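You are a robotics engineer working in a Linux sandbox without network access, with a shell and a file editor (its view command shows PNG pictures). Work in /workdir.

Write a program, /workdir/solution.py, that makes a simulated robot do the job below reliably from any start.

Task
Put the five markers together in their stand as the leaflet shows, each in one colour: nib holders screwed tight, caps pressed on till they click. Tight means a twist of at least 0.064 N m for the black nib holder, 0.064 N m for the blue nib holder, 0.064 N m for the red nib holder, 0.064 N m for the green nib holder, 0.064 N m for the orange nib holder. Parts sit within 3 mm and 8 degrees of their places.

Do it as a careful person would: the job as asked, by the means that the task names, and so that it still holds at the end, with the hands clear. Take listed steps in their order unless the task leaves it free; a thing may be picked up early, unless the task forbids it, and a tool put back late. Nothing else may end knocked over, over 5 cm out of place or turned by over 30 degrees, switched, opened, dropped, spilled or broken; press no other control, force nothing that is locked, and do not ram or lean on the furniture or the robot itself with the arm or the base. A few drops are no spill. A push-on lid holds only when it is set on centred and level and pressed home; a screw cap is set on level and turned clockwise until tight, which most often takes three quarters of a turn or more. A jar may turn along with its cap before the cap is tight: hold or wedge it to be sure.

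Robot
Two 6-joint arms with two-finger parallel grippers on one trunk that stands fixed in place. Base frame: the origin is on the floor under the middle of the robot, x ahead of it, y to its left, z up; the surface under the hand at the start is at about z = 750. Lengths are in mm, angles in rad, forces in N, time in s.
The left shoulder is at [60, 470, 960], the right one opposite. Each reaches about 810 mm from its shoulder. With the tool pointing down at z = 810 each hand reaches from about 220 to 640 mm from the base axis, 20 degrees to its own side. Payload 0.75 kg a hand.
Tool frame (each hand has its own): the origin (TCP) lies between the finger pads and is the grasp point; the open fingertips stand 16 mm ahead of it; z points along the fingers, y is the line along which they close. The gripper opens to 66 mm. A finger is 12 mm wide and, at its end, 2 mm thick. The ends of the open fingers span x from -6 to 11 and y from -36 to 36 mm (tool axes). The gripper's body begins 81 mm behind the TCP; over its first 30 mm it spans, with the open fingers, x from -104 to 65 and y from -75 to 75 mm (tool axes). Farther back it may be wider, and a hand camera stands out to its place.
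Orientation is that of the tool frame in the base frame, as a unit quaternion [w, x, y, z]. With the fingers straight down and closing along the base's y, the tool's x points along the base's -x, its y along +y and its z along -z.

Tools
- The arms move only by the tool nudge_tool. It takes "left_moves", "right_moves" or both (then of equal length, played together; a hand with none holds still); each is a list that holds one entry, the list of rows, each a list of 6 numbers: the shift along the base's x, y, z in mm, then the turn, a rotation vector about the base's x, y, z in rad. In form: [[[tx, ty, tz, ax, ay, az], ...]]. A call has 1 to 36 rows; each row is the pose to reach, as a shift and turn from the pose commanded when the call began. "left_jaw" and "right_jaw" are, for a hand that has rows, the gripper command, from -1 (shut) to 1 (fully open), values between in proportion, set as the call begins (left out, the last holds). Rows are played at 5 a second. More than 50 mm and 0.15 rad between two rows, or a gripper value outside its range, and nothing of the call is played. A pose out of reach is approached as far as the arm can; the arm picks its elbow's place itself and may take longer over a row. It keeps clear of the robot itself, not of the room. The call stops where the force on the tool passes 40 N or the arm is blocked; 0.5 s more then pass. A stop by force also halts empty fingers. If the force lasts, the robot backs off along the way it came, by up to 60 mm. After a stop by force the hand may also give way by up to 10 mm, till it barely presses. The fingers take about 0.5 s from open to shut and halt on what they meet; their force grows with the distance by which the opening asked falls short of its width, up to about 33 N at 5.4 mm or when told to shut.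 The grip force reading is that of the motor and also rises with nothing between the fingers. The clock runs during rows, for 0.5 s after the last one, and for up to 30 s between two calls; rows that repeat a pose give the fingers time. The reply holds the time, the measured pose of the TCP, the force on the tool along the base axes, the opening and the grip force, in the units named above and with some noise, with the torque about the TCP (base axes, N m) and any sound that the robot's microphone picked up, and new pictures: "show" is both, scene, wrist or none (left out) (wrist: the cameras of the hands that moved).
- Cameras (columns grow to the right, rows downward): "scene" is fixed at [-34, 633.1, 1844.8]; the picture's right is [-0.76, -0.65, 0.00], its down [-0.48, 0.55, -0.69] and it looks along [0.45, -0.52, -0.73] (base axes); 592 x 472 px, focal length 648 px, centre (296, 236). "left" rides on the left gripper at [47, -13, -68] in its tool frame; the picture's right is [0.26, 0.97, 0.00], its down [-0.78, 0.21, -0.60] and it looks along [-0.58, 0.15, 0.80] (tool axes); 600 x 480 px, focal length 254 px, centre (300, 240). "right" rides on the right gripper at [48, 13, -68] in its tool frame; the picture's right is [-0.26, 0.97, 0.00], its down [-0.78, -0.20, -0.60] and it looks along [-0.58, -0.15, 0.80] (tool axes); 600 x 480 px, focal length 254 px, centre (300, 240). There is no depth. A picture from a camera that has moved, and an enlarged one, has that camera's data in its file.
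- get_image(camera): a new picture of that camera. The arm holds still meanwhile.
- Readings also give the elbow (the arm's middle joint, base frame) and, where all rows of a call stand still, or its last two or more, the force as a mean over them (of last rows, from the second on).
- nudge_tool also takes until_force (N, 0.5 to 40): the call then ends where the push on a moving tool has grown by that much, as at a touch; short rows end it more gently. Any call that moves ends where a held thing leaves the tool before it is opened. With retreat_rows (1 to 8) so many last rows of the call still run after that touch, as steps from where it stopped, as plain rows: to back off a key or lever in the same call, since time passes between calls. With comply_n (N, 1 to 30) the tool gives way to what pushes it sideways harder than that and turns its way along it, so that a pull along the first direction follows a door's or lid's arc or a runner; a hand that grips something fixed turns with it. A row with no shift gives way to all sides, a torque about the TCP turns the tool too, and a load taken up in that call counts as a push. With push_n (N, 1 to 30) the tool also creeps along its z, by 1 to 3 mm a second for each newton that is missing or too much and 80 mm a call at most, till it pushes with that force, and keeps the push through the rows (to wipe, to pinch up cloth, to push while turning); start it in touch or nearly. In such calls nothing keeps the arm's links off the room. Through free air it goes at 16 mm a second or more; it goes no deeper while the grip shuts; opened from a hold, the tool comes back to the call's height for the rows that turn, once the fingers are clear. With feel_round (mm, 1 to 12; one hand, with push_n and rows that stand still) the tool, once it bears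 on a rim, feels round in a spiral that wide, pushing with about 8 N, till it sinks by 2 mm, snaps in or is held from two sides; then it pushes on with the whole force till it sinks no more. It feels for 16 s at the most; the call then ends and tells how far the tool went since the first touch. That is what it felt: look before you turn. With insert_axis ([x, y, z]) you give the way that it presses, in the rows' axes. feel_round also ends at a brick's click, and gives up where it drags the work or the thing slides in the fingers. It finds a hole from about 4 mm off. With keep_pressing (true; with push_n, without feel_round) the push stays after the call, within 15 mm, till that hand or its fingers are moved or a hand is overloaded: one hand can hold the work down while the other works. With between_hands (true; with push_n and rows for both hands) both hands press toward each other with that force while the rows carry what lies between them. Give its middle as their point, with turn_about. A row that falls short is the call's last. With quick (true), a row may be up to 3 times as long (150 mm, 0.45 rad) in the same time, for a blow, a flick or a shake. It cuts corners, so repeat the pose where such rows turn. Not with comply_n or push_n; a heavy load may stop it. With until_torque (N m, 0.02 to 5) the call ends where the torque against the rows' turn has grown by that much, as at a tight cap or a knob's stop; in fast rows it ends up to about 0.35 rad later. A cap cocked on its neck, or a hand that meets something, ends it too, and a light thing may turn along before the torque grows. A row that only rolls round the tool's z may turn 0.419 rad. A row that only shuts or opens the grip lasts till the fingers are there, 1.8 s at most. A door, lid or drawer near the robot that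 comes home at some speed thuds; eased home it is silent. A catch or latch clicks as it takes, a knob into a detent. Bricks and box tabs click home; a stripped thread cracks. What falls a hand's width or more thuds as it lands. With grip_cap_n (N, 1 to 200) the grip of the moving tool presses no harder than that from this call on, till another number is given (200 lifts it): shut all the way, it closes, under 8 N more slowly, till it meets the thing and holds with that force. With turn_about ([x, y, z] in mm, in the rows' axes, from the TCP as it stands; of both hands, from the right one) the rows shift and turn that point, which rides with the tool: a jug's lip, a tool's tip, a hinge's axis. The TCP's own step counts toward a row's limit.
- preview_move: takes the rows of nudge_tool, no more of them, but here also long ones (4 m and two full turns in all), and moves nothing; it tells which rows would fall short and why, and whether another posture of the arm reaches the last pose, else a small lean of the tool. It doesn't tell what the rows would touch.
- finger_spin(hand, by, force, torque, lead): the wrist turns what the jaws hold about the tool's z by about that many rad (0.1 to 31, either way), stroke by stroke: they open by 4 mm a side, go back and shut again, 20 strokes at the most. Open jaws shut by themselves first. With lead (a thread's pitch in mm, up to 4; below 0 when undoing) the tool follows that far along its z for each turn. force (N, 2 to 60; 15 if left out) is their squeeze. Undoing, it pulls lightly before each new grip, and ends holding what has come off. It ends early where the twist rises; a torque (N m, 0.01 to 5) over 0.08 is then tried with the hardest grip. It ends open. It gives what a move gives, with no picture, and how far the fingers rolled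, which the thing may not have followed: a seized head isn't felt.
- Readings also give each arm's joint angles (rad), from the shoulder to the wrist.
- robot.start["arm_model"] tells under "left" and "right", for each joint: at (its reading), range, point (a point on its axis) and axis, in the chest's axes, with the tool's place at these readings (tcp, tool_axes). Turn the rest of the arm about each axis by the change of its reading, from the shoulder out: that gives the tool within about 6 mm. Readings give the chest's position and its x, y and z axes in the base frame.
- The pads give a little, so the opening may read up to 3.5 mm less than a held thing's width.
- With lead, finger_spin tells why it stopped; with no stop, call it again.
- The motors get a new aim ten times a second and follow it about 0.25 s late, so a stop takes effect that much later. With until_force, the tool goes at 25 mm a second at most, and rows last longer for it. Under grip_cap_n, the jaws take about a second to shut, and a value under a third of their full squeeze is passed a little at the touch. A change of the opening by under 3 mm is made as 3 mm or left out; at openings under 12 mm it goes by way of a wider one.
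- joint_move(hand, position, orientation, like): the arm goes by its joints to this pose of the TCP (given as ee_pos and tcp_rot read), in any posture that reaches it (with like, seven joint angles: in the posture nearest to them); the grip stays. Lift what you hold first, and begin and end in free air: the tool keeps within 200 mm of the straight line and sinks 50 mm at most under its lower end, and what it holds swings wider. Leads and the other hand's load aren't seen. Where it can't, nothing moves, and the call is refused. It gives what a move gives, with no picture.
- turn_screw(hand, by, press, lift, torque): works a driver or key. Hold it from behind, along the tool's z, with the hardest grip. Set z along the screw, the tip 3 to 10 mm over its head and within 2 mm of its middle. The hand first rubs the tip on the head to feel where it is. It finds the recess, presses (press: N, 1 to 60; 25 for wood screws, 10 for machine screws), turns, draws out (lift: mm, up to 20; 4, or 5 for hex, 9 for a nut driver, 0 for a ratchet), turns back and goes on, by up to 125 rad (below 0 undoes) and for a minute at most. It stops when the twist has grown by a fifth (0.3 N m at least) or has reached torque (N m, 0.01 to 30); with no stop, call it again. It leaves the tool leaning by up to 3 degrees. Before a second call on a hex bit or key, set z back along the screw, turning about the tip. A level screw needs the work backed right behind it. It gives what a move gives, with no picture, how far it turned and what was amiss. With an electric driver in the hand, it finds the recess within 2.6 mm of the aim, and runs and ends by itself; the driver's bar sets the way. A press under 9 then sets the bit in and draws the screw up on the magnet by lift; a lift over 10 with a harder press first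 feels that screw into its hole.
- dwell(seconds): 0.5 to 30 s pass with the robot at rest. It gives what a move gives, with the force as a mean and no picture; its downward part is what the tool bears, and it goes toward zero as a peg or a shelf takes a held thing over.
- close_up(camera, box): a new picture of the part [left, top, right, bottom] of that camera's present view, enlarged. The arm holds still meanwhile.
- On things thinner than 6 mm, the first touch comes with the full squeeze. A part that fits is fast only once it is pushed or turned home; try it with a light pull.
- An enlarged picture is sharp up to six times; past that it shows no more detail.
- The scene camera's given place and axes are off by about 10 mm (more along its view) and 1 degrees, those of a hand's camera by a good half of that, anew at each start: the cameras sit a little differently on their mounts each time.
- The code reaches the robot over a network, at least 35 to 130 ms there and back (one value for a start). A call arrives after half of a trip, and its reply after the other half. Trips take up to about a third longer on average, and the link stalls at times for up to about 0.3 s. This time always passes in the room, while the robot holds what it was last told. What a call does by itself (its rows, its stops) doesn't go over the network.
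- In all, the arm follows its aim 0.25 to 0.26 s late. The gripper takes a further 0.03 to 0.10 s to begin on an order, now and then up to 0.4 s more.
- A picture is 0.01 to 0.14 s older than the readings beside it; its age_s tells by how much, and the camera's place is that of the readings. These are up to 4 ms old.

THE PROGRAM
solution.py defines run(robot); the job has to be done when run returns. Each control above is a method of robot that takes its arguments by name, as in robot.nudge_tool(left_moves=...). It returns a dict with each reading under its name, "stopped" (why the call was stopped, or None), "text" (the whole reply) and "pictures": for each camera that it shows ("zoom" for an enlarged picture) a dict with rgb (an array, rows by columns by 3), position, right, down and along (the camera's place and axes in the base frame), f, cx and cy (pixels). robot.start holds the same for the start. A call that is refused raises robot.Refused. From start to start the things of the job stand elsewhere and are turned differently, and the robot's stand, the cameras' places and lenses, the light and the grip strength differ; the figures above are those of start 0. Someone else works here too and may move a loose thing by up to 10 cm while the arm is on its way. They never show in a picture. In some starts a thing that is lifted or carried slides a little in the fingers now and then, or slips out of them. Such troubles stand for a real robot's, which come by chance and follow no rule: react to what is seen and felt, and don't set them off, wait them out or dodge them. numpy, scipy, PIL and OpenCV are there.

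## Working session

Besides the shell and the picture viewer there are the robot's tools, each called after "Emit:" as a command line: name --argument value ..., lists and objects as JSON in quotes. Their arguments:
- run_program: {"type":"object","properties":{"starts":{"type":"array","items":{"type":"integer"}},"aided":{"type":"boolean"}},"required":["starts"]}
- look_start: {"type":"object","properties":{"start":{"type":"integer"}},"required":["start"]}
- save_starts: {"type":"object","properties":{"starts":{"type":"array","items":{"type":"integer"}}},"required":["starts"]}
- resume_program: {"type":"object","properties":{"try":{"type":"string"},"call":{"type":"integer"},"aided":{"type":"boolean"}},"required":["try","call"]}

Start 0 reads:
time: 0.0
left_ee_pos: [321.4, 146.3, 1028.2]
left_tcp_rot: [-0.005, 0.002, 1.0, 0.005]
left_force: [-0.2, 0.1, 0.1]
left_moment: [-0.02, 0.04, 0.02]
left_gripper_width: 66.1
left_grasp_force: 0.1
left_joint angles: [0.89, 0.204, 0.0, 1.412, 0.002, 1.541, 0.887]
left_elbow: [135.1, 377.1, 1241.9]
right_ee_pos: [332.8, -115.8, 1038.9]
right_tcp_rot: [-0.006, -0.002, 1.0, -0.006]
right_force: [-0.1, -0.7, 0.1]
right_moment: [-0.09, 0.02, -0.01]
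right_gripper_width: 66.1
right_grasp_force: 0.1
right_joint angles: [0.913, 0.321, 0.0, 1.208, 0.002, 1.63, 0.909]
right_elbow: [152.0, -349.9, 1226.0]
chest position: [-0.1, 0.1, 960.0]
chest axes: [[1.0, -0.0002, 0.0], [0.0002, 1.0, 0.0], [0.0, 0.0, 1.0]]
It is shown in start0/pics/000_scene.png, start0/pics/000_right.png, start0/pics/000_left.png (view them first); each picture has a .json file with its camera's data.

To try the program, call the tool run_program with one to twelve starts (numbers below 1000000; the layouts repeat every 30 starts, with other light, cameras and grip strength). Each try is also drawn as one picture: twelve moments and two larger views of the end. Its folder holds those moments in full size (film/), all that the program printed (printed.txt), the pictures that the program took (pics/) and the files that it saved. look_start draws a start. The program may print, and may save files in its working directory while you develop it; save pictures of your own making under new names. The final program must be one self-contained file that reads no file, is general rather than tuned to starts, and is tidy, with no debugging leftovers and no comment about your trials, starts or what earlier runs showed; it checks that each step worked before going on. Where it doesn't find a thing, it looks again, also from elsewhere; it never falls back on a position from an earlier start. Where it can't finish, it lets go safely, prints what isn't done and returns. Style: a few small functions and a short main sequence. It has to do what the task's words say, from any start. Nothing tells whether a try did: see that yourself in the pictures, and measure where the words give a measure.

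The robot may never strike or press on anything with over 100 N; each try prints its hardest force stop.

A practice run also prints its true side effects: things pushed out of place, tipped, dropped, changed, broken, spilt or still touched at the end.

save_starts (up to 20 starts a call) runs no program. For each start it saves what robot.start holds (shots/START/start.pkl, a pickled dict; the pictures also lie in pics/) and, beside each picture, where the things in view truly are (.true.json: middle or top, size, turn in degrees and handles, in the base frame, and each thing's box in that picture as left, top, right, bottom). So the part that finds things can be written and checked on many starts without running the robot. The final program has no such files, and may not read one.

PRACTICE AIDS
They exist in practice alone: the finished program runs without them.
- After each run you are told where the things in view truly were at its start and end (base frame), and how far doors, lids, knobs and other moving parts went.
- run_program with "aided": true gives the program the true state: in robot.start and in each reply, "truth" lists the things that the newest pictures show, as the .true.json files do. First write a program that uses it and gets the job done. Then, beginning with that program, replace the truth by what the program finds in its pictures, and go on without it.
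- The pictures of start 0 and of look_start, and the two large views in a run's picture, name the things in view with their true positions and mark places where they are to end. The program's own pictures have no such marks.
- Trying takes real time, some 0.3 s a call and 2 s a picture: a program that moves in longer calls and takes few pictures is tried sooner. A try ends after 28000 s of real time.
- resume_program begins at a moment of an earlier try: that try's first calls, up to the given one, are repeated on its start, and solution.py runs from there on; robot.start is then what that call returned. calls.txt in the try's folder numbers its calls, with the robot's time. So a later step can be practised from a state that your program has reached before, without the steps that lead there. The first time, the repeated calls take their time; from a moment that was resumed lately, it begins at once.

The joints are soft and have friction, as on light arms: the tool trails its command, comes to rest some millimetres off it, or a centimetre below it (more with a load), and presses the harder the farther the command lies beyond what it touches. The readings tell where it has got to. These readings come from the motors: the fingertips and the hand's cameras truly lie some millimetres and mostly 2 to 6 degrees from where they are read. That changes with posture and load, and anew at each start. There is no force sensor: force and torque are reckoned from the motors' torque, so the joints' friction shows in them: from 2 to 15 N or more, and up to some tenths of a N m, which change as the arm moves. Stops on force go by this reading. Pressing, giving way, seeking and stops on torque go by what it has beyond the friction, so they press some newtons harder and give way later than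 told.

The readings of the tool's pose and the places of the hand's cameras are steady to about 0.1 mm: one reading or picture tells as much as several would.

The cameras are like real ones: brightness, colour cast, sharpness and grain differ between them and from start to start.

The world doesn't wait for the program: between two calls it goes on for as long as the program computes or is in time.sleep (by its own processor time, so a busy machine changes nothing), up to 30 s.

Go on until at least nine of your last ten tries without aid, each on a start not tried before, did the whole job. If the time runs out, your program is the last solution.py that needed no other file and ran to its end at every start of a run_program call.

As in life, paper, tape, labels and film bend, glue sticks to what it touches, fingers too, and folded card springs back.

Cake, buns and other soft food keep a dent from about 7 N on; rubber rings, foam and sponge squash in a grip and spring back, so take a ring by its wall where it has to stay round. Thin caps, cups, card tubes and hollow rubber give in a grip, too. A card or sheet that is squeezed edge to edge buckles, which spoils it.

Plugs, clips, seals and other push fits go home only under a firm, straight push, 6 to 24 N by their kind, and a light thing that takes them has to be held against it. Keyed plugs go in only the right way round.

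```bash
cd /workdir; ls -laR . | head -50; cat start0/pics/*.json; nproc; free -g; python3 -V
```

```text
.:
total 16
drwxr-xr-x  4 agent agent 4096 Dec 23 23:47 .
drwxr-xr-x 22 root  root  4096 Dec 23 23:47 ..
drwxr-xr-x  2 agent agent 4096 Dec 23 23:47 pics
drwxr-xr-x  3 agent agent 4096 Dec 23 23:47 start0

./pics:
total 8
drwxr-xr-x 2 agent agent 4096 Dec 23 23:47 .
drwxr-xr-x 4 agent agent 4096 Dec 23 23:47 ..

./start0:
total 12
drwxr-xr-x 3 agent agent 4096 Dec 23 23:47 .
drwxr-xr-x 4 agent agent 4096 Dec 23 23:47 ..
drwxr-xr-x 2 agent agent 4096 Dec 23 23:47 pics

./start0/pics:
total 1136
drwxr-xr-x 2 agent agent   4096 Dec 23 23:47 .
drwxr-xr-x 3 agent agent   4096 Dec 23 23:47 ..
-rw-r--r-- 1 agent agent    195 Jan  1  1970 000_left.json
-rw-r--r-- 1 agent agent 341662 Jan  1  1970 000_left.png
-rw-r--r-- 1 agent agent    197 Jan  1  1970 000_right.json
-rw-r--r-- 1 agent agent 400534 Jan  1  1970 000_right.png
-rw-r--r-- 1 agent agent    196 Jan  1  1970 000_scene.json
-rw-r--r-- 1 agent agent 393352 Jan  1  1970 000_scene.png
{"position": [275.4, 132.3, 1096.3], "right": [-0.252, 0.9676, 0.0124], "down": [0.7828, 0.1963, 0.5905], "along": [0.5689, 0.1585, -0.8069], "f": 254.3, "cx": 300.0, "cy": 240.0, "age_s": 0.033}{"position": [285.7, -103.0, 1106.5], "right": [0.2532, 0.9673, -0.0159], "down": [0.7831, -0.1952, 0.5904], "along": [0.568, -0.1619, -0.807], "f": 254.3, "cx": 300.0, "cy": 240.0, "age_s": 0.034}{"position": [-34.0, 633.1, 1844.8], "right": [-0.756, -0.6546, 0.0], "down": [-0.4755, 0.5492, -0.6872], "along": [0.4498, -0.5195, -0.7265], "f": 648.4, "cx": 296.0, "cy": 236.0, "age_s": 0.017}2
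               total        used        free      shared  buff/cache   available
Mem:               3           0           3           0           0           3
Swap:              0           0           0
Python 3.13.15
```

View /workdir/start0/pics/000_scene.png

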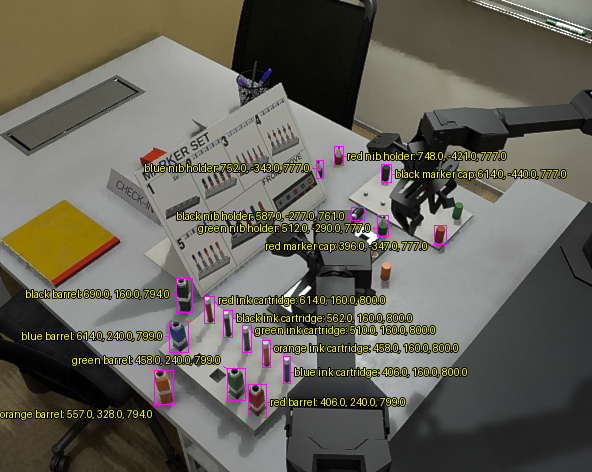

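View /workdir/start0/pics/000_right.png

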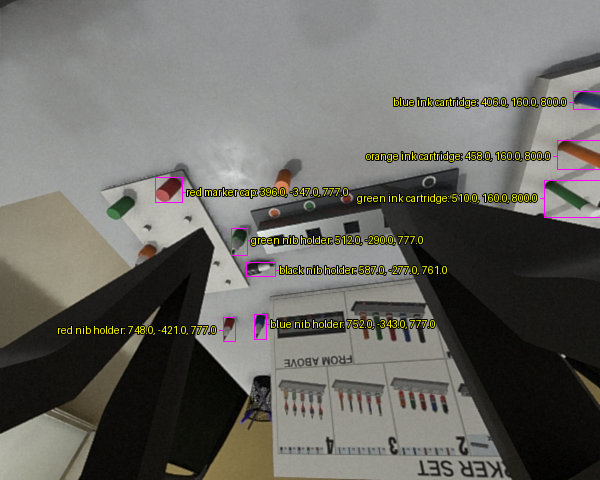

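View /workdir/start0/pics/000_left.png

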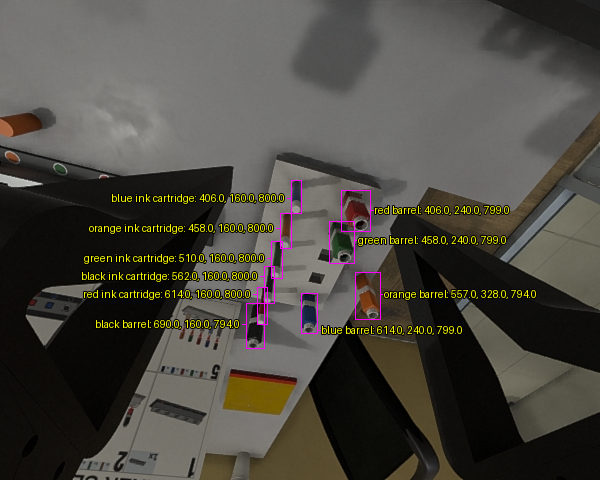

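Emit:
save_starts --starts '[0,1,2,3,4,5,6,7,8,9,10,11,12,13,14,15,16,17,18,19]'

```text
shots/0: start.pkl, pics/000_scene.true.json, pics/000_right.true.json, pics/000_left.true.json
shots/1: start.pkl, pics/000_scene.true.json, pics/000_right.true.json, pics/000_left.true.json
shots/2: start.pkl, pics/000_scene.true.json, pics/000_right.true.json, pics/000_left.true.json
shots/3: start.pkl, pics/000_scene.true.json, pics/000_right.true.json, pics/000_left.true.json
shots/4: start.pkl, pics/000_scene.true.json, pics/000_right.true.json, pics/000_left.true.json
shots/5: start.pkl, pics/000_scene.true.json, pics/000_right.true.json, pics/000_left.true.json
shots/6: start.pkl, pics/000_scene.true.json, pics/000_right.true.json, pics/000_left.true.json
shots/7: start.pkl, pics/000_scene.true.json, pics/000_right.true.json, pics/000_left.true.json
shots/8: start.pkl, pics/000_scene.true.json, pics/000_right.true.json, pics/000_left.true.json
shots/9: start.pkl, pics/000_scene.true.json, pics/000_right.true.json, pics/000_left.true.json
shots/10: start.pkl, pics/000_scene.true.json, pics/000_right.true.json, pics/000_left.true.json
shots/11: start.pkl, pics/000_scene.true.json, pics/000_right.true.json, pics/000_left.true.json
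shots/12: start.pkl, pics/000_scene.true.json, pics/000_right.true.json, pics/000_left.true.json
shots/13: start.pkl, pics/000_scene.true.json, pics/000_right.true.json, pics/000_left.true.json
shots/14: start.pkl, pics/000_scene.true.json, pics/000_right.true.json, pics/000_left.true.json
shots/15: start.pkl, pics/000_scene.true.json, pics/000_right.true.json, pics/000_left.true.json
shots/16: start.pkl, pics/000_scene.true.json, pics/000_right.true.json, pics/000_left.true.json
shots/17: start.pkl, pics/000_scene.true.json, pics/000_right.true.json, pics/000_left.true.json
shots/18: start.pkl, pics/000_scene.true.json, pics/000_right.true.json, pics/000_left.true.json
shots/19: start.pkl, pics/000_scene.true.json, pics/000_right.true.json, pics/000_left.true.json
```

```bash
cd /workdir; ls shots/0 shots/0/pics; cat shots/0/pics/000_scene.true.json; echo; python3 -c "
import pickle
d=pickle.load(open('shots/0/start.pkl','rb'))
for k,v in d.items():
    if k=='pictures':
        for c,p in v.items(): print(c,{a:(b if a!='rgb' else b.shape) for a,b in p.items()})
    else: print(k,v)
"; pip list 2>/dev/null; which gcc g++ cc
```

```text
shots/0:
pics
start.pkl

shots/0/pics:
000_left.json
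000_left.png
000_left.true.json
000_right.json
000_right.png
000_right.true.json
000_scene.json
000_scene.png
000_scene.true.json
{"time_s": 0.0, "things": [{"name": "black barrel", "centre": [690.0, 160.0, 794.0], "size": [22.0, 22.0, 88.0], "yaw": -145.0, "tilt": 0, "foot_top_z": [750.0, 838.0], "box": [176, 278, 192, 312]}, {"name": "black ink cartridge", "centre": [562.0, 160.0, 800.0], "size": [12.0, 12.0, 90.0], "yaw": -90.0, "tilt": 0, "foot_top_z": [755.0, 845.0], "box": [223, 310, 232, 337]}, {"name": "blue barrel", "centre": [614.0, 240.0, 799.0], "size": [22.0, 22.0, 88.0], "yaw": -90.0, "tilt": 0, "foot_top_z": [755.0, 843.0], "box": [169, 321, 188, 352]}, {"name": "blue ink cartridge", "centre": [406.0, 160.0, 800.0], "size": [12.0, 12.0, 90.0], "yaw": -90.0, "tilt": 0, "foot_top_z": [755.0, 845.0], "box": [283, 356, 290, 383]}, {"name": "red barrel", "centre": [406.0, 240.0, 799.0], "size": [22.0, 22.0, 88.0], "yaw": -90.0, "tilt": 0, "foot_top_z": [755.0, 843.0], "box": [248, 384, 266, 417]}, {"name": "red ink cartridge", "centre": [614.0, 160.0, 800.0], "size": [12.0, 12.0, 90.0], "yaw": -90.0, "tilt": 0, "foot_top_z": [755.0, 845.0], "box": [204, 296, 214, 323]}, {"name": "green barrel", "centre": [458.0, 240.0, 799.0], "size": [22.0, 22.0, 88.0], "yaw": -90.0, "tilt": 0, "foot_top_z": [755.0, 843.0], "box": [227, 368, 245, 400]}, {"name": "green ink cartridge", "centre": [510.0, 160.0, 800.0], "size": [12.0, 12.0, 90.0], "yaw": -90.0, "tilt": 0, "foot_top_z": [755.0, 845.0], "box": [242, 325, 251, 352]}, {"name": "orange barrel", "centre": [557.0, 328.0, 794.0], "size": [22.0, 22.0, 88.0], "yaw": -123.0, "tilt": 0, "foot_top_z": [750.0, 838.0], "box": [154, 370, 173, 404]}, {"name": "orange ink cartridge", "centre": [458.0, 160.0, 800.0], "size": [12.0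, 12.0, 90.0], "yaw": -90.0, "tilt": 0, "foot_top_z": [755.0, 845.0], "box": [262, 340, 270, 367]}, {"name": "black nib holder", "centre": [587.0, -277.0, 761.0], "size": [23.0, 23.0, 55.0], "yaw": 3.0, "tilt": 90, "foot_top_z": [747.0, 775.0], "box": [351, 207, 364, 220]}, {"name": "black marker cap", "centre": [614.0, -440.0, 777.0], "size": [21.0, 21.0, 39.0], "yaw": -90.0, "tilt": 0, "foot_top_z": [758.0, 797.0], "box": [381, 164, 391, 182]}, {"name": "blue nib holder", "centre": [752.0, -343.0, 777.0], "size": [23.0, 23.0, 55.0], "yaw": -178.0, "tilt": 0, "foot_top_z": [750.0, 805.0], "box": [316, 160, 323, 178]}, {"name": "red nib holder", "centre": [748.0, -421.0, 777.0], "size": [23.0, 23.0, 55.0], "yaw": -150.0, "tilt": 0, "foot_top_z": [750.0, 805.0], "box": [334, 146, 343, 165]}, {"name": "red marker cap", "centre": [396.0, -347.0, 777.0], "size": [21.0, 21.0, 39.0], "yaw": 81.0, "tilt": 0, "foot_top_z": [758.0, 797.0], "box": [434, 225, 446, 244]}, {"name": "green nib holder", "centre": [512.0, -290.0, 777.0], "size": [23.0, 23.0, 55.0], "yaw": 119.0, "tilt": 0, "foot_top_z": [750.0, 805.0], "box": [377, 215, 388, 236]}]}
stopped None
text time: 0.0
left_ee_pos: [321.4, 146.3, 1028.2]
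left_tcp_rot: [-0.005, 0.002, 1.0, 0.005]
left_force: [-0.2, 0.1, 0.1]
left_moment: [-0.02, 0.04, 0.02]
left_gripper_width: 66.1
left_grasp_force: 0.1
left_joint angles: [0.89, 0.204, 0.0, 1.412, 0.002, 1.541, 0.887]
left_elbow: [135.1, 377.1, 1241.9]
right_ee_pos: [332.8, -115.8, 1038.9]
right_tcp_rot: [-0.006, -0.002, 1.0, -0.006]
right_force: [-0.1, -0.7, 0.1]
right_moment: [-0.09, 0.02, -0.01]
right_gripper_width: 66.1
right_grasp_force: 0.1
right_joint angles: [0.913, 0.321, 0.0, 1.208, 0.002, 1.63, 0.909]
right_elbow: [152.0, -349.9, 1226.0]
chest position: [-0.1, 0.1, 960.0]
chest axes: [[1.0, -0.0002, 0.0], [0.0002, 1.0, 0.0], [0.0, 0.0, 1.0]]
time 0.0
left_ee_pos [321.4, 146.3, 1028.2]
left_tcp_rot [-0.005, 0.002, 1.0, 0.005]
left_force [-0.2, 0.1, 0.1]
left_moment [-0.02, 0.04, 0.02]
left_gripper_width 66.1
left_grasp_force 0.1
left_joint angles [0.89, 0.204, 0.0, 1.412, 0.002, 1.541, 0.887]
left_elbow [135.1, 377.1, 1241.9]
right_ee_pos [332.8, -115.8, 1038.9]
right_tcp_rot [-0.006, -0.002, 1.0, -0.006]
right_force [-0.1, -0.7, 0.1]
right_moment [-0.09, 0.02, -0.01]
right_gripper_width 66.1
right_grasp_force 0.1
right_joint angles [0.913, 0.321, 0.0, 1.208, 0.002, 1.63, 0.909]
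right_elbow [152.0, -349.9, 1226.0]
chest position [-0.1, 0.1, 960.0]
chest axes [[1.0, -0.0002, 0.0], [0.0002, 1.0, 0.0], [0.0, 0.0, 1.0]]
scene {'position': array([ -34. ,  633.1, 1844.8]), 'right': array([-0.756 , -0.6546,  0.    ]), 'down': array([-0.4755,  0.5492, -0.6872]), 'along': array([ 0.4498, -0.5195, -0.7265]), 'f': 648.4, 'cx': 296.0, 'cy': 236.0, 'age_s': 0.017, 'rgb': (472, 592, 3)}
right {'position': array([ 285.7, -103. , 1106.5]), 'right': array([ 0.2532,  0.9673, -0.0159]), 'down': array([ 0.7831, -0.1952,  0.5904]), 'along': array([ 0.568 , -0.1619, -0.807 ]), 'f': 254.3, 'cx': 300.0, 'cy': 240.0, 'age_s': 0.034, 'rgb': (480, 600, 3)}
left {'position': array([ 275.4,  132.3, 1096.3]), 'right': array([-0.252 ,  0.9676,  0.0124]), 'down': array([0.7828, 0.1963, 0.5905]), 'along': array([ 0.5689,  0.1585, -0.8069]), 'f': 254.3, 'cx': 300.0, 'cy': 240.0, 'age_s': 0.033, 'rgb': (480, 600, 3)}
arm_model {'left': {'at': [0.89082, 0.20508, 0.0, 1.41162, 0.00227, 1.54043, 0.88698], 'range': [[-3.05433, 3.05433], [-1.81514, 1.22173], [0.0, 0.0], [0.03491, 3.10669], [-3.05433, 3.05433], [-1.8326, 2.19911], [-3.05433, 3.05433]], 'point': [[60.0, 470.0, -48.0], [60.0, 470.0, 0.0], [60.0, 470.0, 0.0], [135.1, 377.2, 281.6], [260.7, 221.8, 272.4], [323.5, 144.2, 267.8], [322.3, 145.3, 163.1]], 'axis': [[0.0, 0.0, -1.0], [0.7775, 0.6288, 0.0], [0.0, 0.0, 0.0], [0.7775, 0.6288, 0.0], [-0.6282, 0.7767, 0.0459], [0.7775, 0.6289, -0.0022], [0.0115, -0.0106, 0.9999]], 'slides': [False, False, False, False, False, False, False], 'tcp': [321.3, 146.3, 68.1], 'tool_axes': [[-0.9999, 0.0029, 0.0107], [0.003, 0.9999, 0.0106], [-0.0107, 0.0106, -0.9999]]}, 'right': {'at': [0.91368, 0.32027, 0.0, 1.20829, 0.00209, 1.63066, 0.90897], 'range': [[-3.05433, 3.05433], [-1.81514, 1.22173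], [0.0, 0.0], [0.03491, 3.10669], [-3.05433, 3.05433], [-1.8326, 2.19911], [-3.05433, 3.05433]], 'point': [[60.0, -470.0, -48.1], [60.0, -470.0, 0.0], [60.0, -470.0, 0.0], [152.2, -350.5, 266.0], [274.3, -192.3, 274.4], [335.3, -113.2, 278.7], [334.0, -114.5, 173.9]], 'axis': [[0.0, 0.0, 1.0], [-0.7917, 0.6109, 0.0], [0.0, 0.0, 0.0], [-0.7917, 0.6109, 0.0], [0.6103, 0.791, 0.0422], [-0.7918, 0.6108, 0.0021], [-0.0125, -0.0127, -0.9998]], 'slides': [False, False, False, False, False, False, False], 'tcp': [332.9, -115.7, 78.9], 'tool_axes': [[-0.9999, -0.004, 0.0117], [-0.0042, 0.9999, -0.0127], [-0.0117, -0.0127, -0.9999]]}}which: no gcc in (/usr/local/sbin:/usr/local/bin:/usr/sbin:/usr/bin:/sbin:/bin)
which: no g++ in (/usr/local/sbin:/usr/local/bin:/usr/sbin:/usr/bin:/sbin:/bin)
which: no cc in (/usr/local/sbin:/usr/local/bin:/usr/sbin:/usr/bin:/sbin:/bin)
```

```bash
cd /workdir; mkdir -p tmp; python3 -c "
from PIL import Image
for g in range(2):
    W=Image.new('RGB',(592*3,472*3))
    for i in range(9):
        W.paste(Image.open(f'shots/{g*9+i}/pics/000_scene.png'),(592*(i%3),472*(i//3)))
    W.save(f'tmp/scenes{g}.png')
"
```

```text
(no output)
```

View /workdir/tmp/scenes0.png

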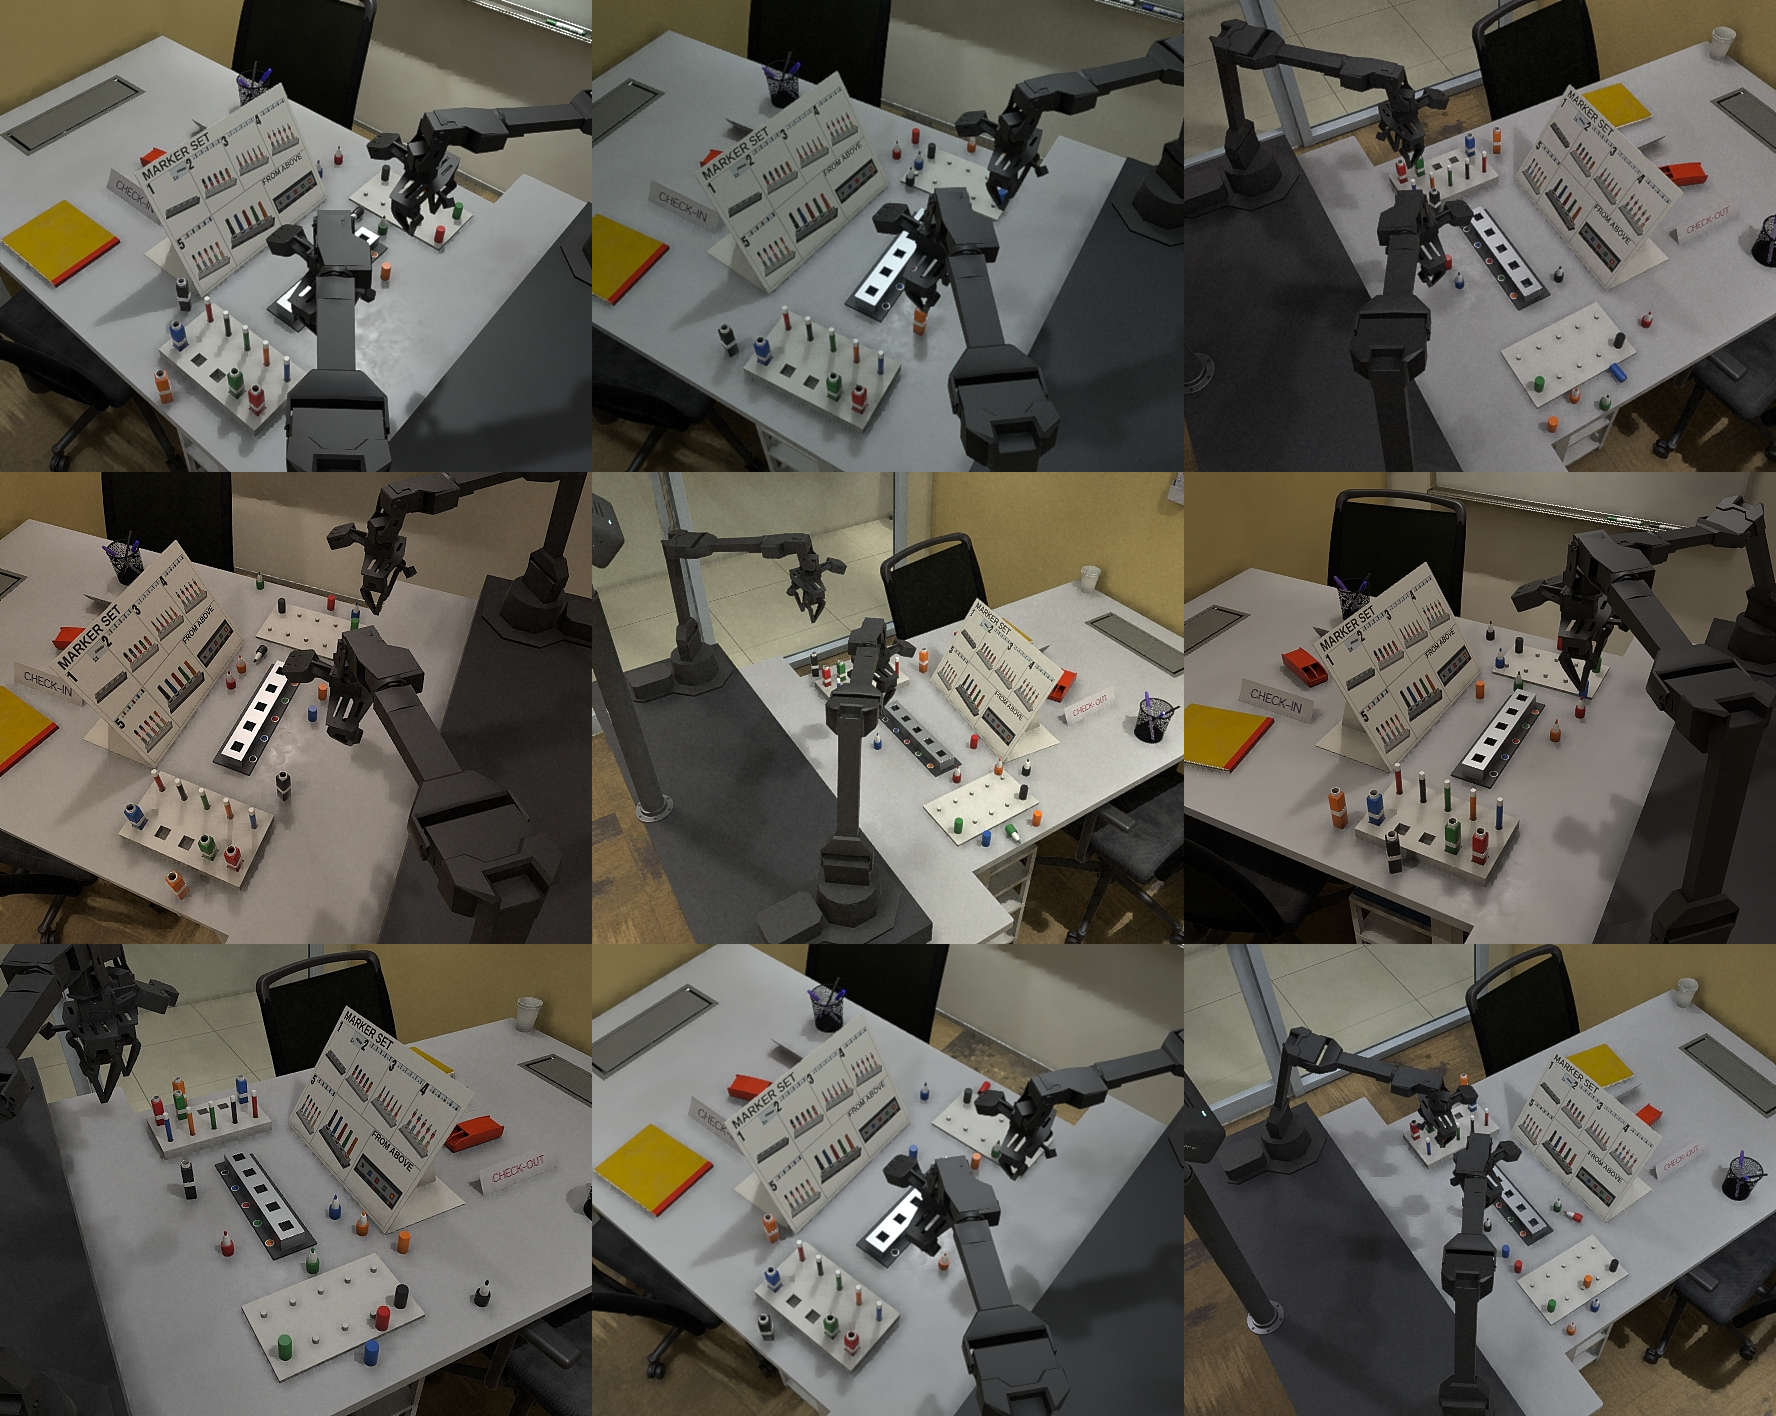

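```bash
cd /workdir; cat > tmp/tab.py <<'E'
import json,glob,sys,pickle
for s in map(int,sys.argv[1:]):
    T={}
    for c in ('scene','left','right'):
        for t in json.load(open(f'shots/{s}/pics/000_{c}.true.json'))['things']: T[t['name']]=t
    d=pickle.load(open(f'shots/{s}/start.pkl','rb'))
    print('==',s,len(T),d['left_ee_pos'],d['right_ee_pos'],d['chest position'],d['pictures']['scene']['position'],d['pictures']['scene']['f'],d['pictures']['left']['f'])
    print('; '.join(f"{n.replace('ink cartridge','ink').replace('nib holder','nib').replace('marker ','')} {int(t['centre'][0])},{int(t['centre'][1])},{int(t['centre'][2])} y{int(t['yaw'])}{' LYING' if t['tilt']>20 else ''}" for n,t in sorted(T.items(),key=lambda x:(x[0].split()[1:],x[0]))))
E
python3 tmp/tab.py 0 1 2 3 4 5 6 7 8 9 10 11
```

```text
== 0 16 [321.4, 146.3, 1028.2] [332.8, -115.8, 1038.9] [-0.1, 0.1, 960.0] [ -34.   633.1 1844.8] 648.4 254.3
black barrel 690,160,794 y-145; blue barrel 614,240,799 y-90; green barrel 458,240,799 y-90; orange barrel 557,328,794 y-123; red barrel 406,240,799 y-90; black ink 562,160,800 y-90; blue ink 406,160,800 y-90; green ink 510,160,800 y-90; orange ink 458,160,800 y-90; red ink 614,160,800 y-90; black cap 614,-440,777 y-90; red cap 396,-347,777 y81; black nib 587,-277,761 y3 LYING; blue nib 752,-343,777 y-178; green nib 512,-290,777 y119; red nib 748,-421,777 y-150
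== 1 16 [332.8, 117.6, 1027.3] [322.5, -143.4, 1039.8] [-0.0, -0.1, 960.0] [  96.4  693.8 1871.6] 648.4 254.3
black barrel 689,261,794 y74; blue barrel 612,251,799 y-88; green barrel 456,245,799 y-88; orange barrel 394,31,794 y-179; red barrel 404,243,799 y-88; black ink 563,169,800 y-88; blue ink 407,163,800 y-88; green ink 511,167,800 y-88; orange ink 459,165,800 y-88; red ink 615,171,800 y-88; black cap 614,-440,777 y-90; blue cap 397,-378,777 y-130; red cap 680,-478,769 y98; black nib 613,-327,785 y-14; blue nib 622,-388,785 y148; red nib 692,-401,777 y42
== 2 16 [369.7, 192.8, 1010.5] [274.5, -87.5, 969.7] [0.2, -0.1, 959.9] [  44.  -740.  1933.2] 601.4 254.3
black barrel 440,210,794 y-162; blue barrel 614,340,799 y-90; green barrel 458,340,799 y-90; orange barrel 695,331,794 y-27; red barrel 406,340,799 y-90; black ink 562,260,800 y-90; blue ink 406,260,800 y-90; green ink 510,260,800 y-90; orange ink 458,260,800 y-90; red ink 614,260,800 y-90; black cap 614,-340,777 y-90; blue cap 572,-395,760 y-177 LYING; red cap 387,39,769 y-61; black nib 601,-125,777 y-160; blue nib 386,-24,777 y-108; red nib 704,-326,777 y69
== 3 16 [331.2, 121.5, 990.2] [373.1, -186.8, 1012.4] [-0.1, -0.1, 960.0] [ 218.1  597.  1665.1] 485.5 254.3
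black barrel 434,167,794 y-113; blue barrel 664,340,799 y-90; green barrel 508,340,799 y-90; orange barrel 527,417,794 y-19; red barrel 456,340,799 y-90; black ink 612,260,800 y-90; blue ink 456,260,800 y-90; green ink 560,260,800 y-90; orange ink 508,260,800 y-90; red ink 664,260,800 y-90; black cap 664,-340,777 y-90; blue cap 454,-39,769 y-87; red cap 547,-410,769 y-112; black nib 650,-163,761 y-2 LYING; blue nib 472,-399,777 y-23; red nib 672,-54,777 y88
== 4 16 [343.2, 238.9, 1080.1] [337.3, -98.8, 1010.6] [-0.1, 0.1, 960.0] [ -310.8 -1184.3  2000.9] 648.4 254.3
black barrel 411,381,794 y-113; blue barrel 614,290,799 y-90; green barrel 458,290,799 y-90; orange barrel 717,213,794 y106; red barrel 406,290,799 y-90; black ink 562,210,800 y-90; blue ink 406,210,800 y-90; green ink 510,210,800 y-90; orange ink 458,210,800 y-90; red ink 614,210,800 y-90; black cap 614,-390,777 y-90; blue cap 443,-453,769 y-143; red cap 632,-163,769 y1; black nib 685,-323,777 y53; blue nib 402,-20,777 y118; red nib 512,-244,777 y-2
== 5 16 [305.5, 178.0, 1095.3] [349.3, -44.8, 999.4] [0.0, -0.1, 960.1] [  92.5 1013.3 1645.4] 648.4 254.3
black barrel 537,406,794 y40; blue barrel 614,340,799 y-90; green barrel 458,340,799 y-90; orange barrel 682,361,794 y91; red barrel 406,340,799 y-90; black ink 562,260,800 y-90; blue ink 406,260,800 y-90; green ink 510,260,800 y-90; orange ink 458,260,800 y-90; red ink 614,260,800 y-90; black cap 614,-340,777 y-90; blue cap 403,-227,777 y-8; red cap 525,-416,769 y-126; black nib 714,-380,777 y180; blue nib 630,-254,785 y-134; red nib 387,-155,777 y36
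== 6 16 [337.8, 100.2, 1011.3] [273.6, -92.8, 1085.3] [-0.1, -0.3, 960.0] [ 217.3 -855.1 1493. ] 546.3 254.3
black barrel 394,-18,794 y-105; blue barrel 614,240,799 y-90; green barrel 458,240,799 y-90; orange barrel 477,309,794 y115; red barrel 406,240,799 y-90; black ink 562,160,800 y-90; blue ink 406,160,800 y-90; green ink 510,160,800 y-90; orange ink 458,160,800 y-90; red ink 614,160,800 y-90; black cap 614,-440,777 y-90; blue cap 518,-502,769 y-31; red cap 564,-462,777 y-20; black nib 740,-492,777 y153; blue nib 626,-202,777 y-99; red nib 406,-197,777 y-169
== 7 16 [355.9, 218.4, 1020.5] [347.8, -53.7, 968.8] [-0.0, 0.1, 960.0] [  65.2  708.9 1969.9] 648.4 254.3
black barrel 556,469,794 y40; blue barrel 614,390,799 y-90; green barrel 458,390,799 y-90; orange barrel 708,305,794 y165; red barrel 406,390,799 y-90; black ink 562,310,800 y-90; blue ink 406,310,800 y-90; green ink 510,310,800 y-90; orange ink 458,310,800 y-90; red ink 614,310,800 y-90; black cap 614,-290,777 y-90; blue cap 611,-63,769 y-49; red cap 603,-352,760 y-167 LYING; black nib 438,-73,777 y-20; blue nib 708,-237,777 y146; red nib 373,-55,777 y-93
== 8 16 [383.7, 162.7, 969.3] [340.7, -88.0, 1014.0] [-0.0, 0.0, 959.9] [-144.6 -835.3 2284.1] 648.4 254.3
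black barrel 387,25,794 y164; blue barrel 614,340,799 y-90; green barrel 458,340,799 y-90; orange barrel 640,428,794 y52; red barrel 406,340,799 y-90; black ink 562,260,800 y-90; blue ink 406,260,800 y-90; green ink 510,260,800 y-90; orange ink 458,260,800 y-90; red ink 614,260,800 y-90; black cap 614,-340,777 y-90; blue cap 404,-141,769 y178; red cap 404,-198,769 y10; black nib 411,-45,777 y62; blue nib 502,-399,777 y38; red nib 631,-147,761 y27 LYING
== 9 16 [315.9, 158.7, 1046.7] [328.9, -127.5, 1012.7] [0.0, -0.0, 959.9] [ 301.6  719.9 1434.4] 519.1 254.3
black barrel 612,116,794 y165; blue barrel 614,340,799 y-90; green barrel 458,340,799 y-90; orange barrel 438,193,794 y-41; red barrel 406,340,799 y-90; black ink 562,260,800 y-90; blue ink 406,260,800 y-90; green ink 510,260,800 y-90; orange ink 458,260,800 y-90; red ink 614,260,800 y-90; black cap 614,-340,777 y-90; blue cap 603,-240,777 y-157; red cap 624,-147,769 y-94; black nib 404,-96,777 y97; blue nib 579,-400,777 y98; red nib 517,-359,785 y-47
== 10 16 [277.5, 79.2, 1072.0] [320.1, -149.7, 1047.3] [0.1, -0.1, 960.1] [ 259.1  460.7 1671.8] 460.6 254.3
black barrel 386,130,794 y40; blue barrel 614,290,799 y-90; green barrel 458,290,799 y-90; orange barrel 640,101,794 y-127; red barrel 406,290,799 y-90; black ink 562,210,800 y-90; blue ink 406,210,800 y-90; green ink 510,210,800 y-90; orange ink 458,210,800 y-90; red ink 614,210,800 y-90; black cap 614,-390,777 y-90; blue cap 424,-157,769 y60; red cap 607,-451,760 y-11 LYING; black nib 692,-334,777 y-81; blue nib 682,-461,777 y23; red nib 569,-325,785 y-122
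== 11 16 [341.9, 239.8, 1031.4] [274.2, -89.6, 1089.2] [0.1, 0.0, 960.0] [ 125.7 -702.  1479.8] 495.2 254.3
black barrel 753,319,794 y-2; blue barrel 614,340,799 y-90; green barrel 458,340,799 y-90; orange barrel 693,278,794 y-99; red barrel 406,340,799 y-90; black ink 562,260,800 y-90; blue ink 406,260,800 y-90; green ink 510,260,800 y-90; orange ink 458,260,800 y-90; red ink 614,260,800 y-90; black cap 624,-336,777 y-91; blue cap 425,-174,769 y-163; red cap 575,-256,777 y145; black nib 415,-92,777 y-115; blue nib 487,-182,761 y-4 LYING; red nib 663,-147,759 y15 LYING
```

```bash
cd /workdir; cat > solution.py <<'E'
def run(robot):
    print(robot.start.get('truth'))
    for box in ([290,60,480,290],[310,80,400,170],[370,100,470,200],[285,140,385,240],[345,190,445,290],[190,190,330,320],[130,120,280,220],[290,230,430,330]):
        r=robot.close_up(camera='scene',box=box)
        print(r['text'], {k:(v if k!='rgb' else v.shape) for k,v in r['pictures']['zoom'].items()})
E
```

```text
(no output)
```

Emit:
run_program --starts '[6]' --aided true

```text
start 6: the program ran to its end; ended at 1 s after 8 calls; force stops 0; side effects: none; picture: runs/002_start6/film.png
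truly, at the start (base frame, mm): black barrel middle [394.0, -18.0, 794.0], turned -105.0 degrees; black ink cartridge middle [562.0, 160.0, 800.0], turned -90.0 degrees; blue barrel middle [614.0, 240.0, 799.0], turned -90.0 degrees; blue ink cartridge middle [406.0, 160.0, 800.0], turned -90.0 degrees; red barrel middle [406.0, 240.0, 799.0], turned -90.0 degrees; red ink cartridge middle [614.0, 160.0, 800.0], turned -90.0 degrees; green barrel middle [458.0, 240.0, 799.0], turned -90.0 degrees; green ink cartridge middle [510.0, 160.0, 800.0], turned -90.0 degrees; orange barrel middle [477.0, 309.0, 794.0], turned 115.0 degrees; orange ink cartridge middle [458.0, 160.0, 800.0], turned -90.0 degrees; black nib holder middle [740.0, -492.0, 777.0], turned 153.0 degrees; black marker cap middle [614.0, -440.0, 777.0], turned -90.0 degrees; blue nib holder middle [626.0, -202.0, 777.0], turned -99.0 degrees; blue marker cap middle [518.0, -502.0, 769.0], turned -31.0 degrees; red nib holder middle [406.0, -197.0, 777.0], turned -169.0 degrees; red marker cap middle [564.0, -462.0, 777.0], turned -20.0 degrees
truly, at the end (base frame, mm): black barrel middle [394.0, -18.0, 794.0], turned -105.0 degrees; black ink cartridge middle [562.0, 160.0, 800.0], turned -90.0 degrees; blue barrel middle [614.0, 240.0, 799.0], turned -90.0 degrees; blue ink cartridge middle [406.0, 160.0, 800.0], turned -90.0 degrees; red barrel middle [406.0, 240.0, 799.0], turned -90.0 degrees; red ink cartridge middle [614.0, 160.0, 800.0], turned -90.0 degrees; green barrel middle [458.0, 240.0, 799.0], turned -90.0 degrees; green ink cartridge middle [510.0, 160.0, 800.0], turned -90.0 degrees; orange barrel middle [477.0, 309.0, 794.0], turned 115.0 degrees; orange ink cartridge middle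 [458.0, 160.0, 800.0], turned -90.0 degrees; black nib holder middle [740.0, -492.0, 777.0], turned 153.0 degrees; black marker cap middle [614.0, -440.0, 777.0], turned -90.0 degrees; blue nib holder middle [626.0, -202.0, 777.0], turned -99.0 degrees; blue marker cap middle [518.0, -502.0, 769.0], turned -31.0 degrees; red nib holder middle [406.0, -197.0, 777.0], turned -169.0 degrees; red marker cap middle [564.0, -462.0, 777.0], turned -20.0 degrees
[21.0, 21.0, 39.0], 'yaw': -20.0, 'tilt': 0, 'foot_top_z': [758.0, 797.0]}]
2.05 times; it has an f, cx and cy of its own {'position': array([ 217.3, -855.1, 1493. ]), 'right': array([ 0.8904, -0.4551,  0.    ]), 'down': array([-0.2874, -0.5623, -0.7754]), 'along': array([ 0.3529,  0.6904, -0.6315]), 'f': 1121.1, 'cx': 113.4, 'cy': 361.2, 'age_s': 0.067, 'rgb': (472, 592, 3)}
5.24 times; it has an f, cx and cy of its own {'position': array([ 217.3, -855.1, 1493. ]), 'right': array([ 0.8904, -0.4551,  0.    ]), 'down': array([-0.2874, -0.5623, -0.7754]), 'along': array([ 0.3529,  0.6904, -0.6315]), 'f': 2865.2, 'cx': -13.4, 'cy': 818.1, 'age_s': 0.061, 'rgb': (472, 592, 3)}
4.72 times; it has an f, cx and cy of its own {'position': array([ 217.3, -855.1, 1493. ]), 'right': array([ 0.8904, -0.4551,  0.    ]), 'down': array([-0.2874, -0.5623, -0.7754]), 'along': array([ 0.3529,  0.6904, -0.6315]), 'f': 2578.6, 'cx': -289.3, 'cy': 641.9, 'age_s': 0.064, 'rgb': (472, 592, 3)}
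4.72 times; it has an f, cx and cy of its own {'position': array([ 217.3, -855.1, 1493. ]), 'right': array([ 0.8904, -0.4551,  0.    ]), 'down': array([-0.2874, -0.5623, -0.7754]), 'along': array([ 0.3529,  0.6904, -0.6315]), 'f': 2578.6, 'cx': 111.9, 'cy': 453.1, 'age_s': 0.114, 'rgb': (472, 592, 3)}
4.72 times; it has an f, cx and cy of its own {'position': array([ 217.3, -855.1, 1493. ]), 'right': array([ 0.8904, -0.4551,  0.    ]), 'down': array([-0.2874, -0.5623, -0.7754]), 'along': array([ 0.3529,  0.6904, -0.6315]), 'f': 2578.6, 'cx': -171.3, 'cy': 217.1, 'age_s': 0.051, 'rgb': (472, 592, 3)}
3.63 times; it has an f, cx and cy of its own {'position': array([ 217.3, -855.1, 1493. ]), 'right': array([ 0.8904, -0.4551,  0.    ]), 'down': array([-0.2874, -0.5623, -0.7754]), 'along': array([ 0.3529,  0.6904, -0.6315]), 'f': 1983.6, 'cx': 426.7, 'cy': 167.0, 'age_s': 0.064, 'rgb': (472, 592, 3)}
3.95 times; it has an f, cx and cy of its own {'position': array([ 217.3, -855.1, 1493. ]), 'right': array([ 0.8904, -0.4551,  0.    ]), 'down': array([-0.2874, -0.5623, -0.7754]), 'along': array([ 0.3529,  0.6904, -0.6315]), 'f': 2156.1, 'cx': 655.1, 'cy': 496.5, 'age_s': 0.057, 'rgb': (472, 592, 3)}
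4.23 times; it has an f, cx and cy of its own {'position': array([ 217.3, -855.1, 1493. ]), 'right': array([ 0.8904, -0.4551,  0.    ]), 'down': array([-0.2874, -0.5623, -0.7754]), 'along': array([ 0.3529,  0.6904, -0.6315]), 'f': 2310.2, 'cx': 25.4, 'cy': 49.9, 'age_s': 0.061, 'rgb': (472, 592, 3)}
```

```bash
cd /workdir; ls -R runs/002_start6; cat runs/002_start6/calls.txt; head -c 1500 runs/002_start6/printed.txt; cat > tmp/mont.py <<'E'
import sys
from PIL import Image, ImageDraw
out=sys.argv[1]; n=int(sys.argv[2]); sc=float(sys.argv[3]); fs=sys.argv[4:]
ims=[Image.open(f).convert('RGB') for f in fs]
w=int(max(i.width for i in ims)*sc);h=int(max(i.height for i in ims)*sc)
W=Image.new('RGB',(w*n,h*((len(ims)+n-1)//n)))
for k,(i,f) in enumerate(zip(ims,fs)):
    i=i.resize((int(i.width*sc),int(i.height*sc)),Image.LANCZOS)
    ImageDraw.Draw(i).text((3,3),f.split('/')[-1],fill=(255,255,0))
    W.paste(i,(w*(k%n),h*(k//n)))
W.save(out)
E
python3 tmp/mont.py tmp/m.png 3 1 runs/002_start6/pics/*zoom*.png
```

```text
runs/002_start6:
calls.txt
film
film.png
pics
printed.txt
solution.py

runs/002_start6/film:
00_0s.png
01_0s.png
02_0s.png
03_0s.png
04_0s.png
05_0s.png
06_1s.png
07_1s.png
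08_1s.png
09_1s.png
10_1s.png
11_1s.png

runs/002_start6/pics:
000_left.json
000_left.png
000_right.json
000_right.png
000_scene.json
000_scene.png
001_zoom.json
001_zoom.png
002_zoom.json
002_zoom.png
003_zoom.json
003_zoom.png
004_zoom.json
004_zoom.png
005_zoom.json
005_zoom.png
006_zoom.json
006_zoom.png
007_zoom.json
007_zoom.png
008_zoom.json
008_zoom.png
1 0.1 s close_up
2 0.1 s close_up
3 0.2 s close_up
4 0.2 s close_up
5 0.3 s close_up
6 0.4 s close_up
7 0.5 s close_up
8 0.5 s close_up
[{'name': 'black barrel', 'centre': [394.0, -18.0, 794.0], 'size': [22.0, 22.0, 88.0], 'yaw': -105.0, 'tilt': 0, 'foot_top_z': [750.0, 838.0]}, {'name': 'black ink cartridge', 'centre': [562.0, 160.0, 800.0], 'size': [12.0, 12.0, 90.0], 'yaw': -90.0, 'tilt': 0, 'foot_top_z': [755.0, 845.0]}, {'name': 'blue barrel', 'centre': [614.0, 240.0, 799.0], 'size': [22.0, 22.0, 88.0], 'yaw': -90.0, 'tilt': 0, 'foot_top_z': [755.0, 843.0]}, {'name': 'blue ink cartridge', 'centre': [406.0, 160.0, 800.0], 'size': [12.0, 12.0, 90.0], 'yaw': -90.0, 'tilt': 0, 'foot_top_z': [755.0, 845.0]}, {'name': 'red barrel', 'centre': [406.0, 240.0, 799.0], 'size': [22.0, 22.0, 88.0], 'yaw': -90.0, 'tilt': 0, 'foot_top_z': [755.0, 843.0]}, {'name': 'red ink cartridge', 'centre': [614.0, 160.0, 800.0], 'size': [12.0, 12.0, 90.0], 'yaw': -90.0, 'tilt': 0, 'foot_top_z': [755.0, 845.0]}, {'name': 'green barrel', 'centre': [458.0, 240.0, 799.0], 'size': [22.0, 22.0, 88.0], 'yaw': -90.0, 'tilt': 0, 'foot_top_z': [755.0, 843.0]}, {'name': 'green ink cartridge', 'centre': [510.0, 160.0, 800.0], 'size': [12.0, 12.0, 90.0], 'yaw': -90.0, 'tilt': 0, 'foot_top_z': [755.0, 845.0]}, {'name': 'orange barrel', 'centre': [477.0, 309.0, 794.0], 'size': [22.0, 22.0, 88.0], 'yaw': 115.0, 'tilt': 0, 'foot_top_z': [750.0, 838.0]},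 {'name': 'orange ink cartridge', 'centre': [458.0, 160.0, 800.0], 'size': [12.0, 12.0, 90.0], 'yaw': -90.0, 'tilt': 0, 'foot_top_z': [755.0, 845.0]}, {'name': 'black nib holder', 'centre': [740.0, 
```

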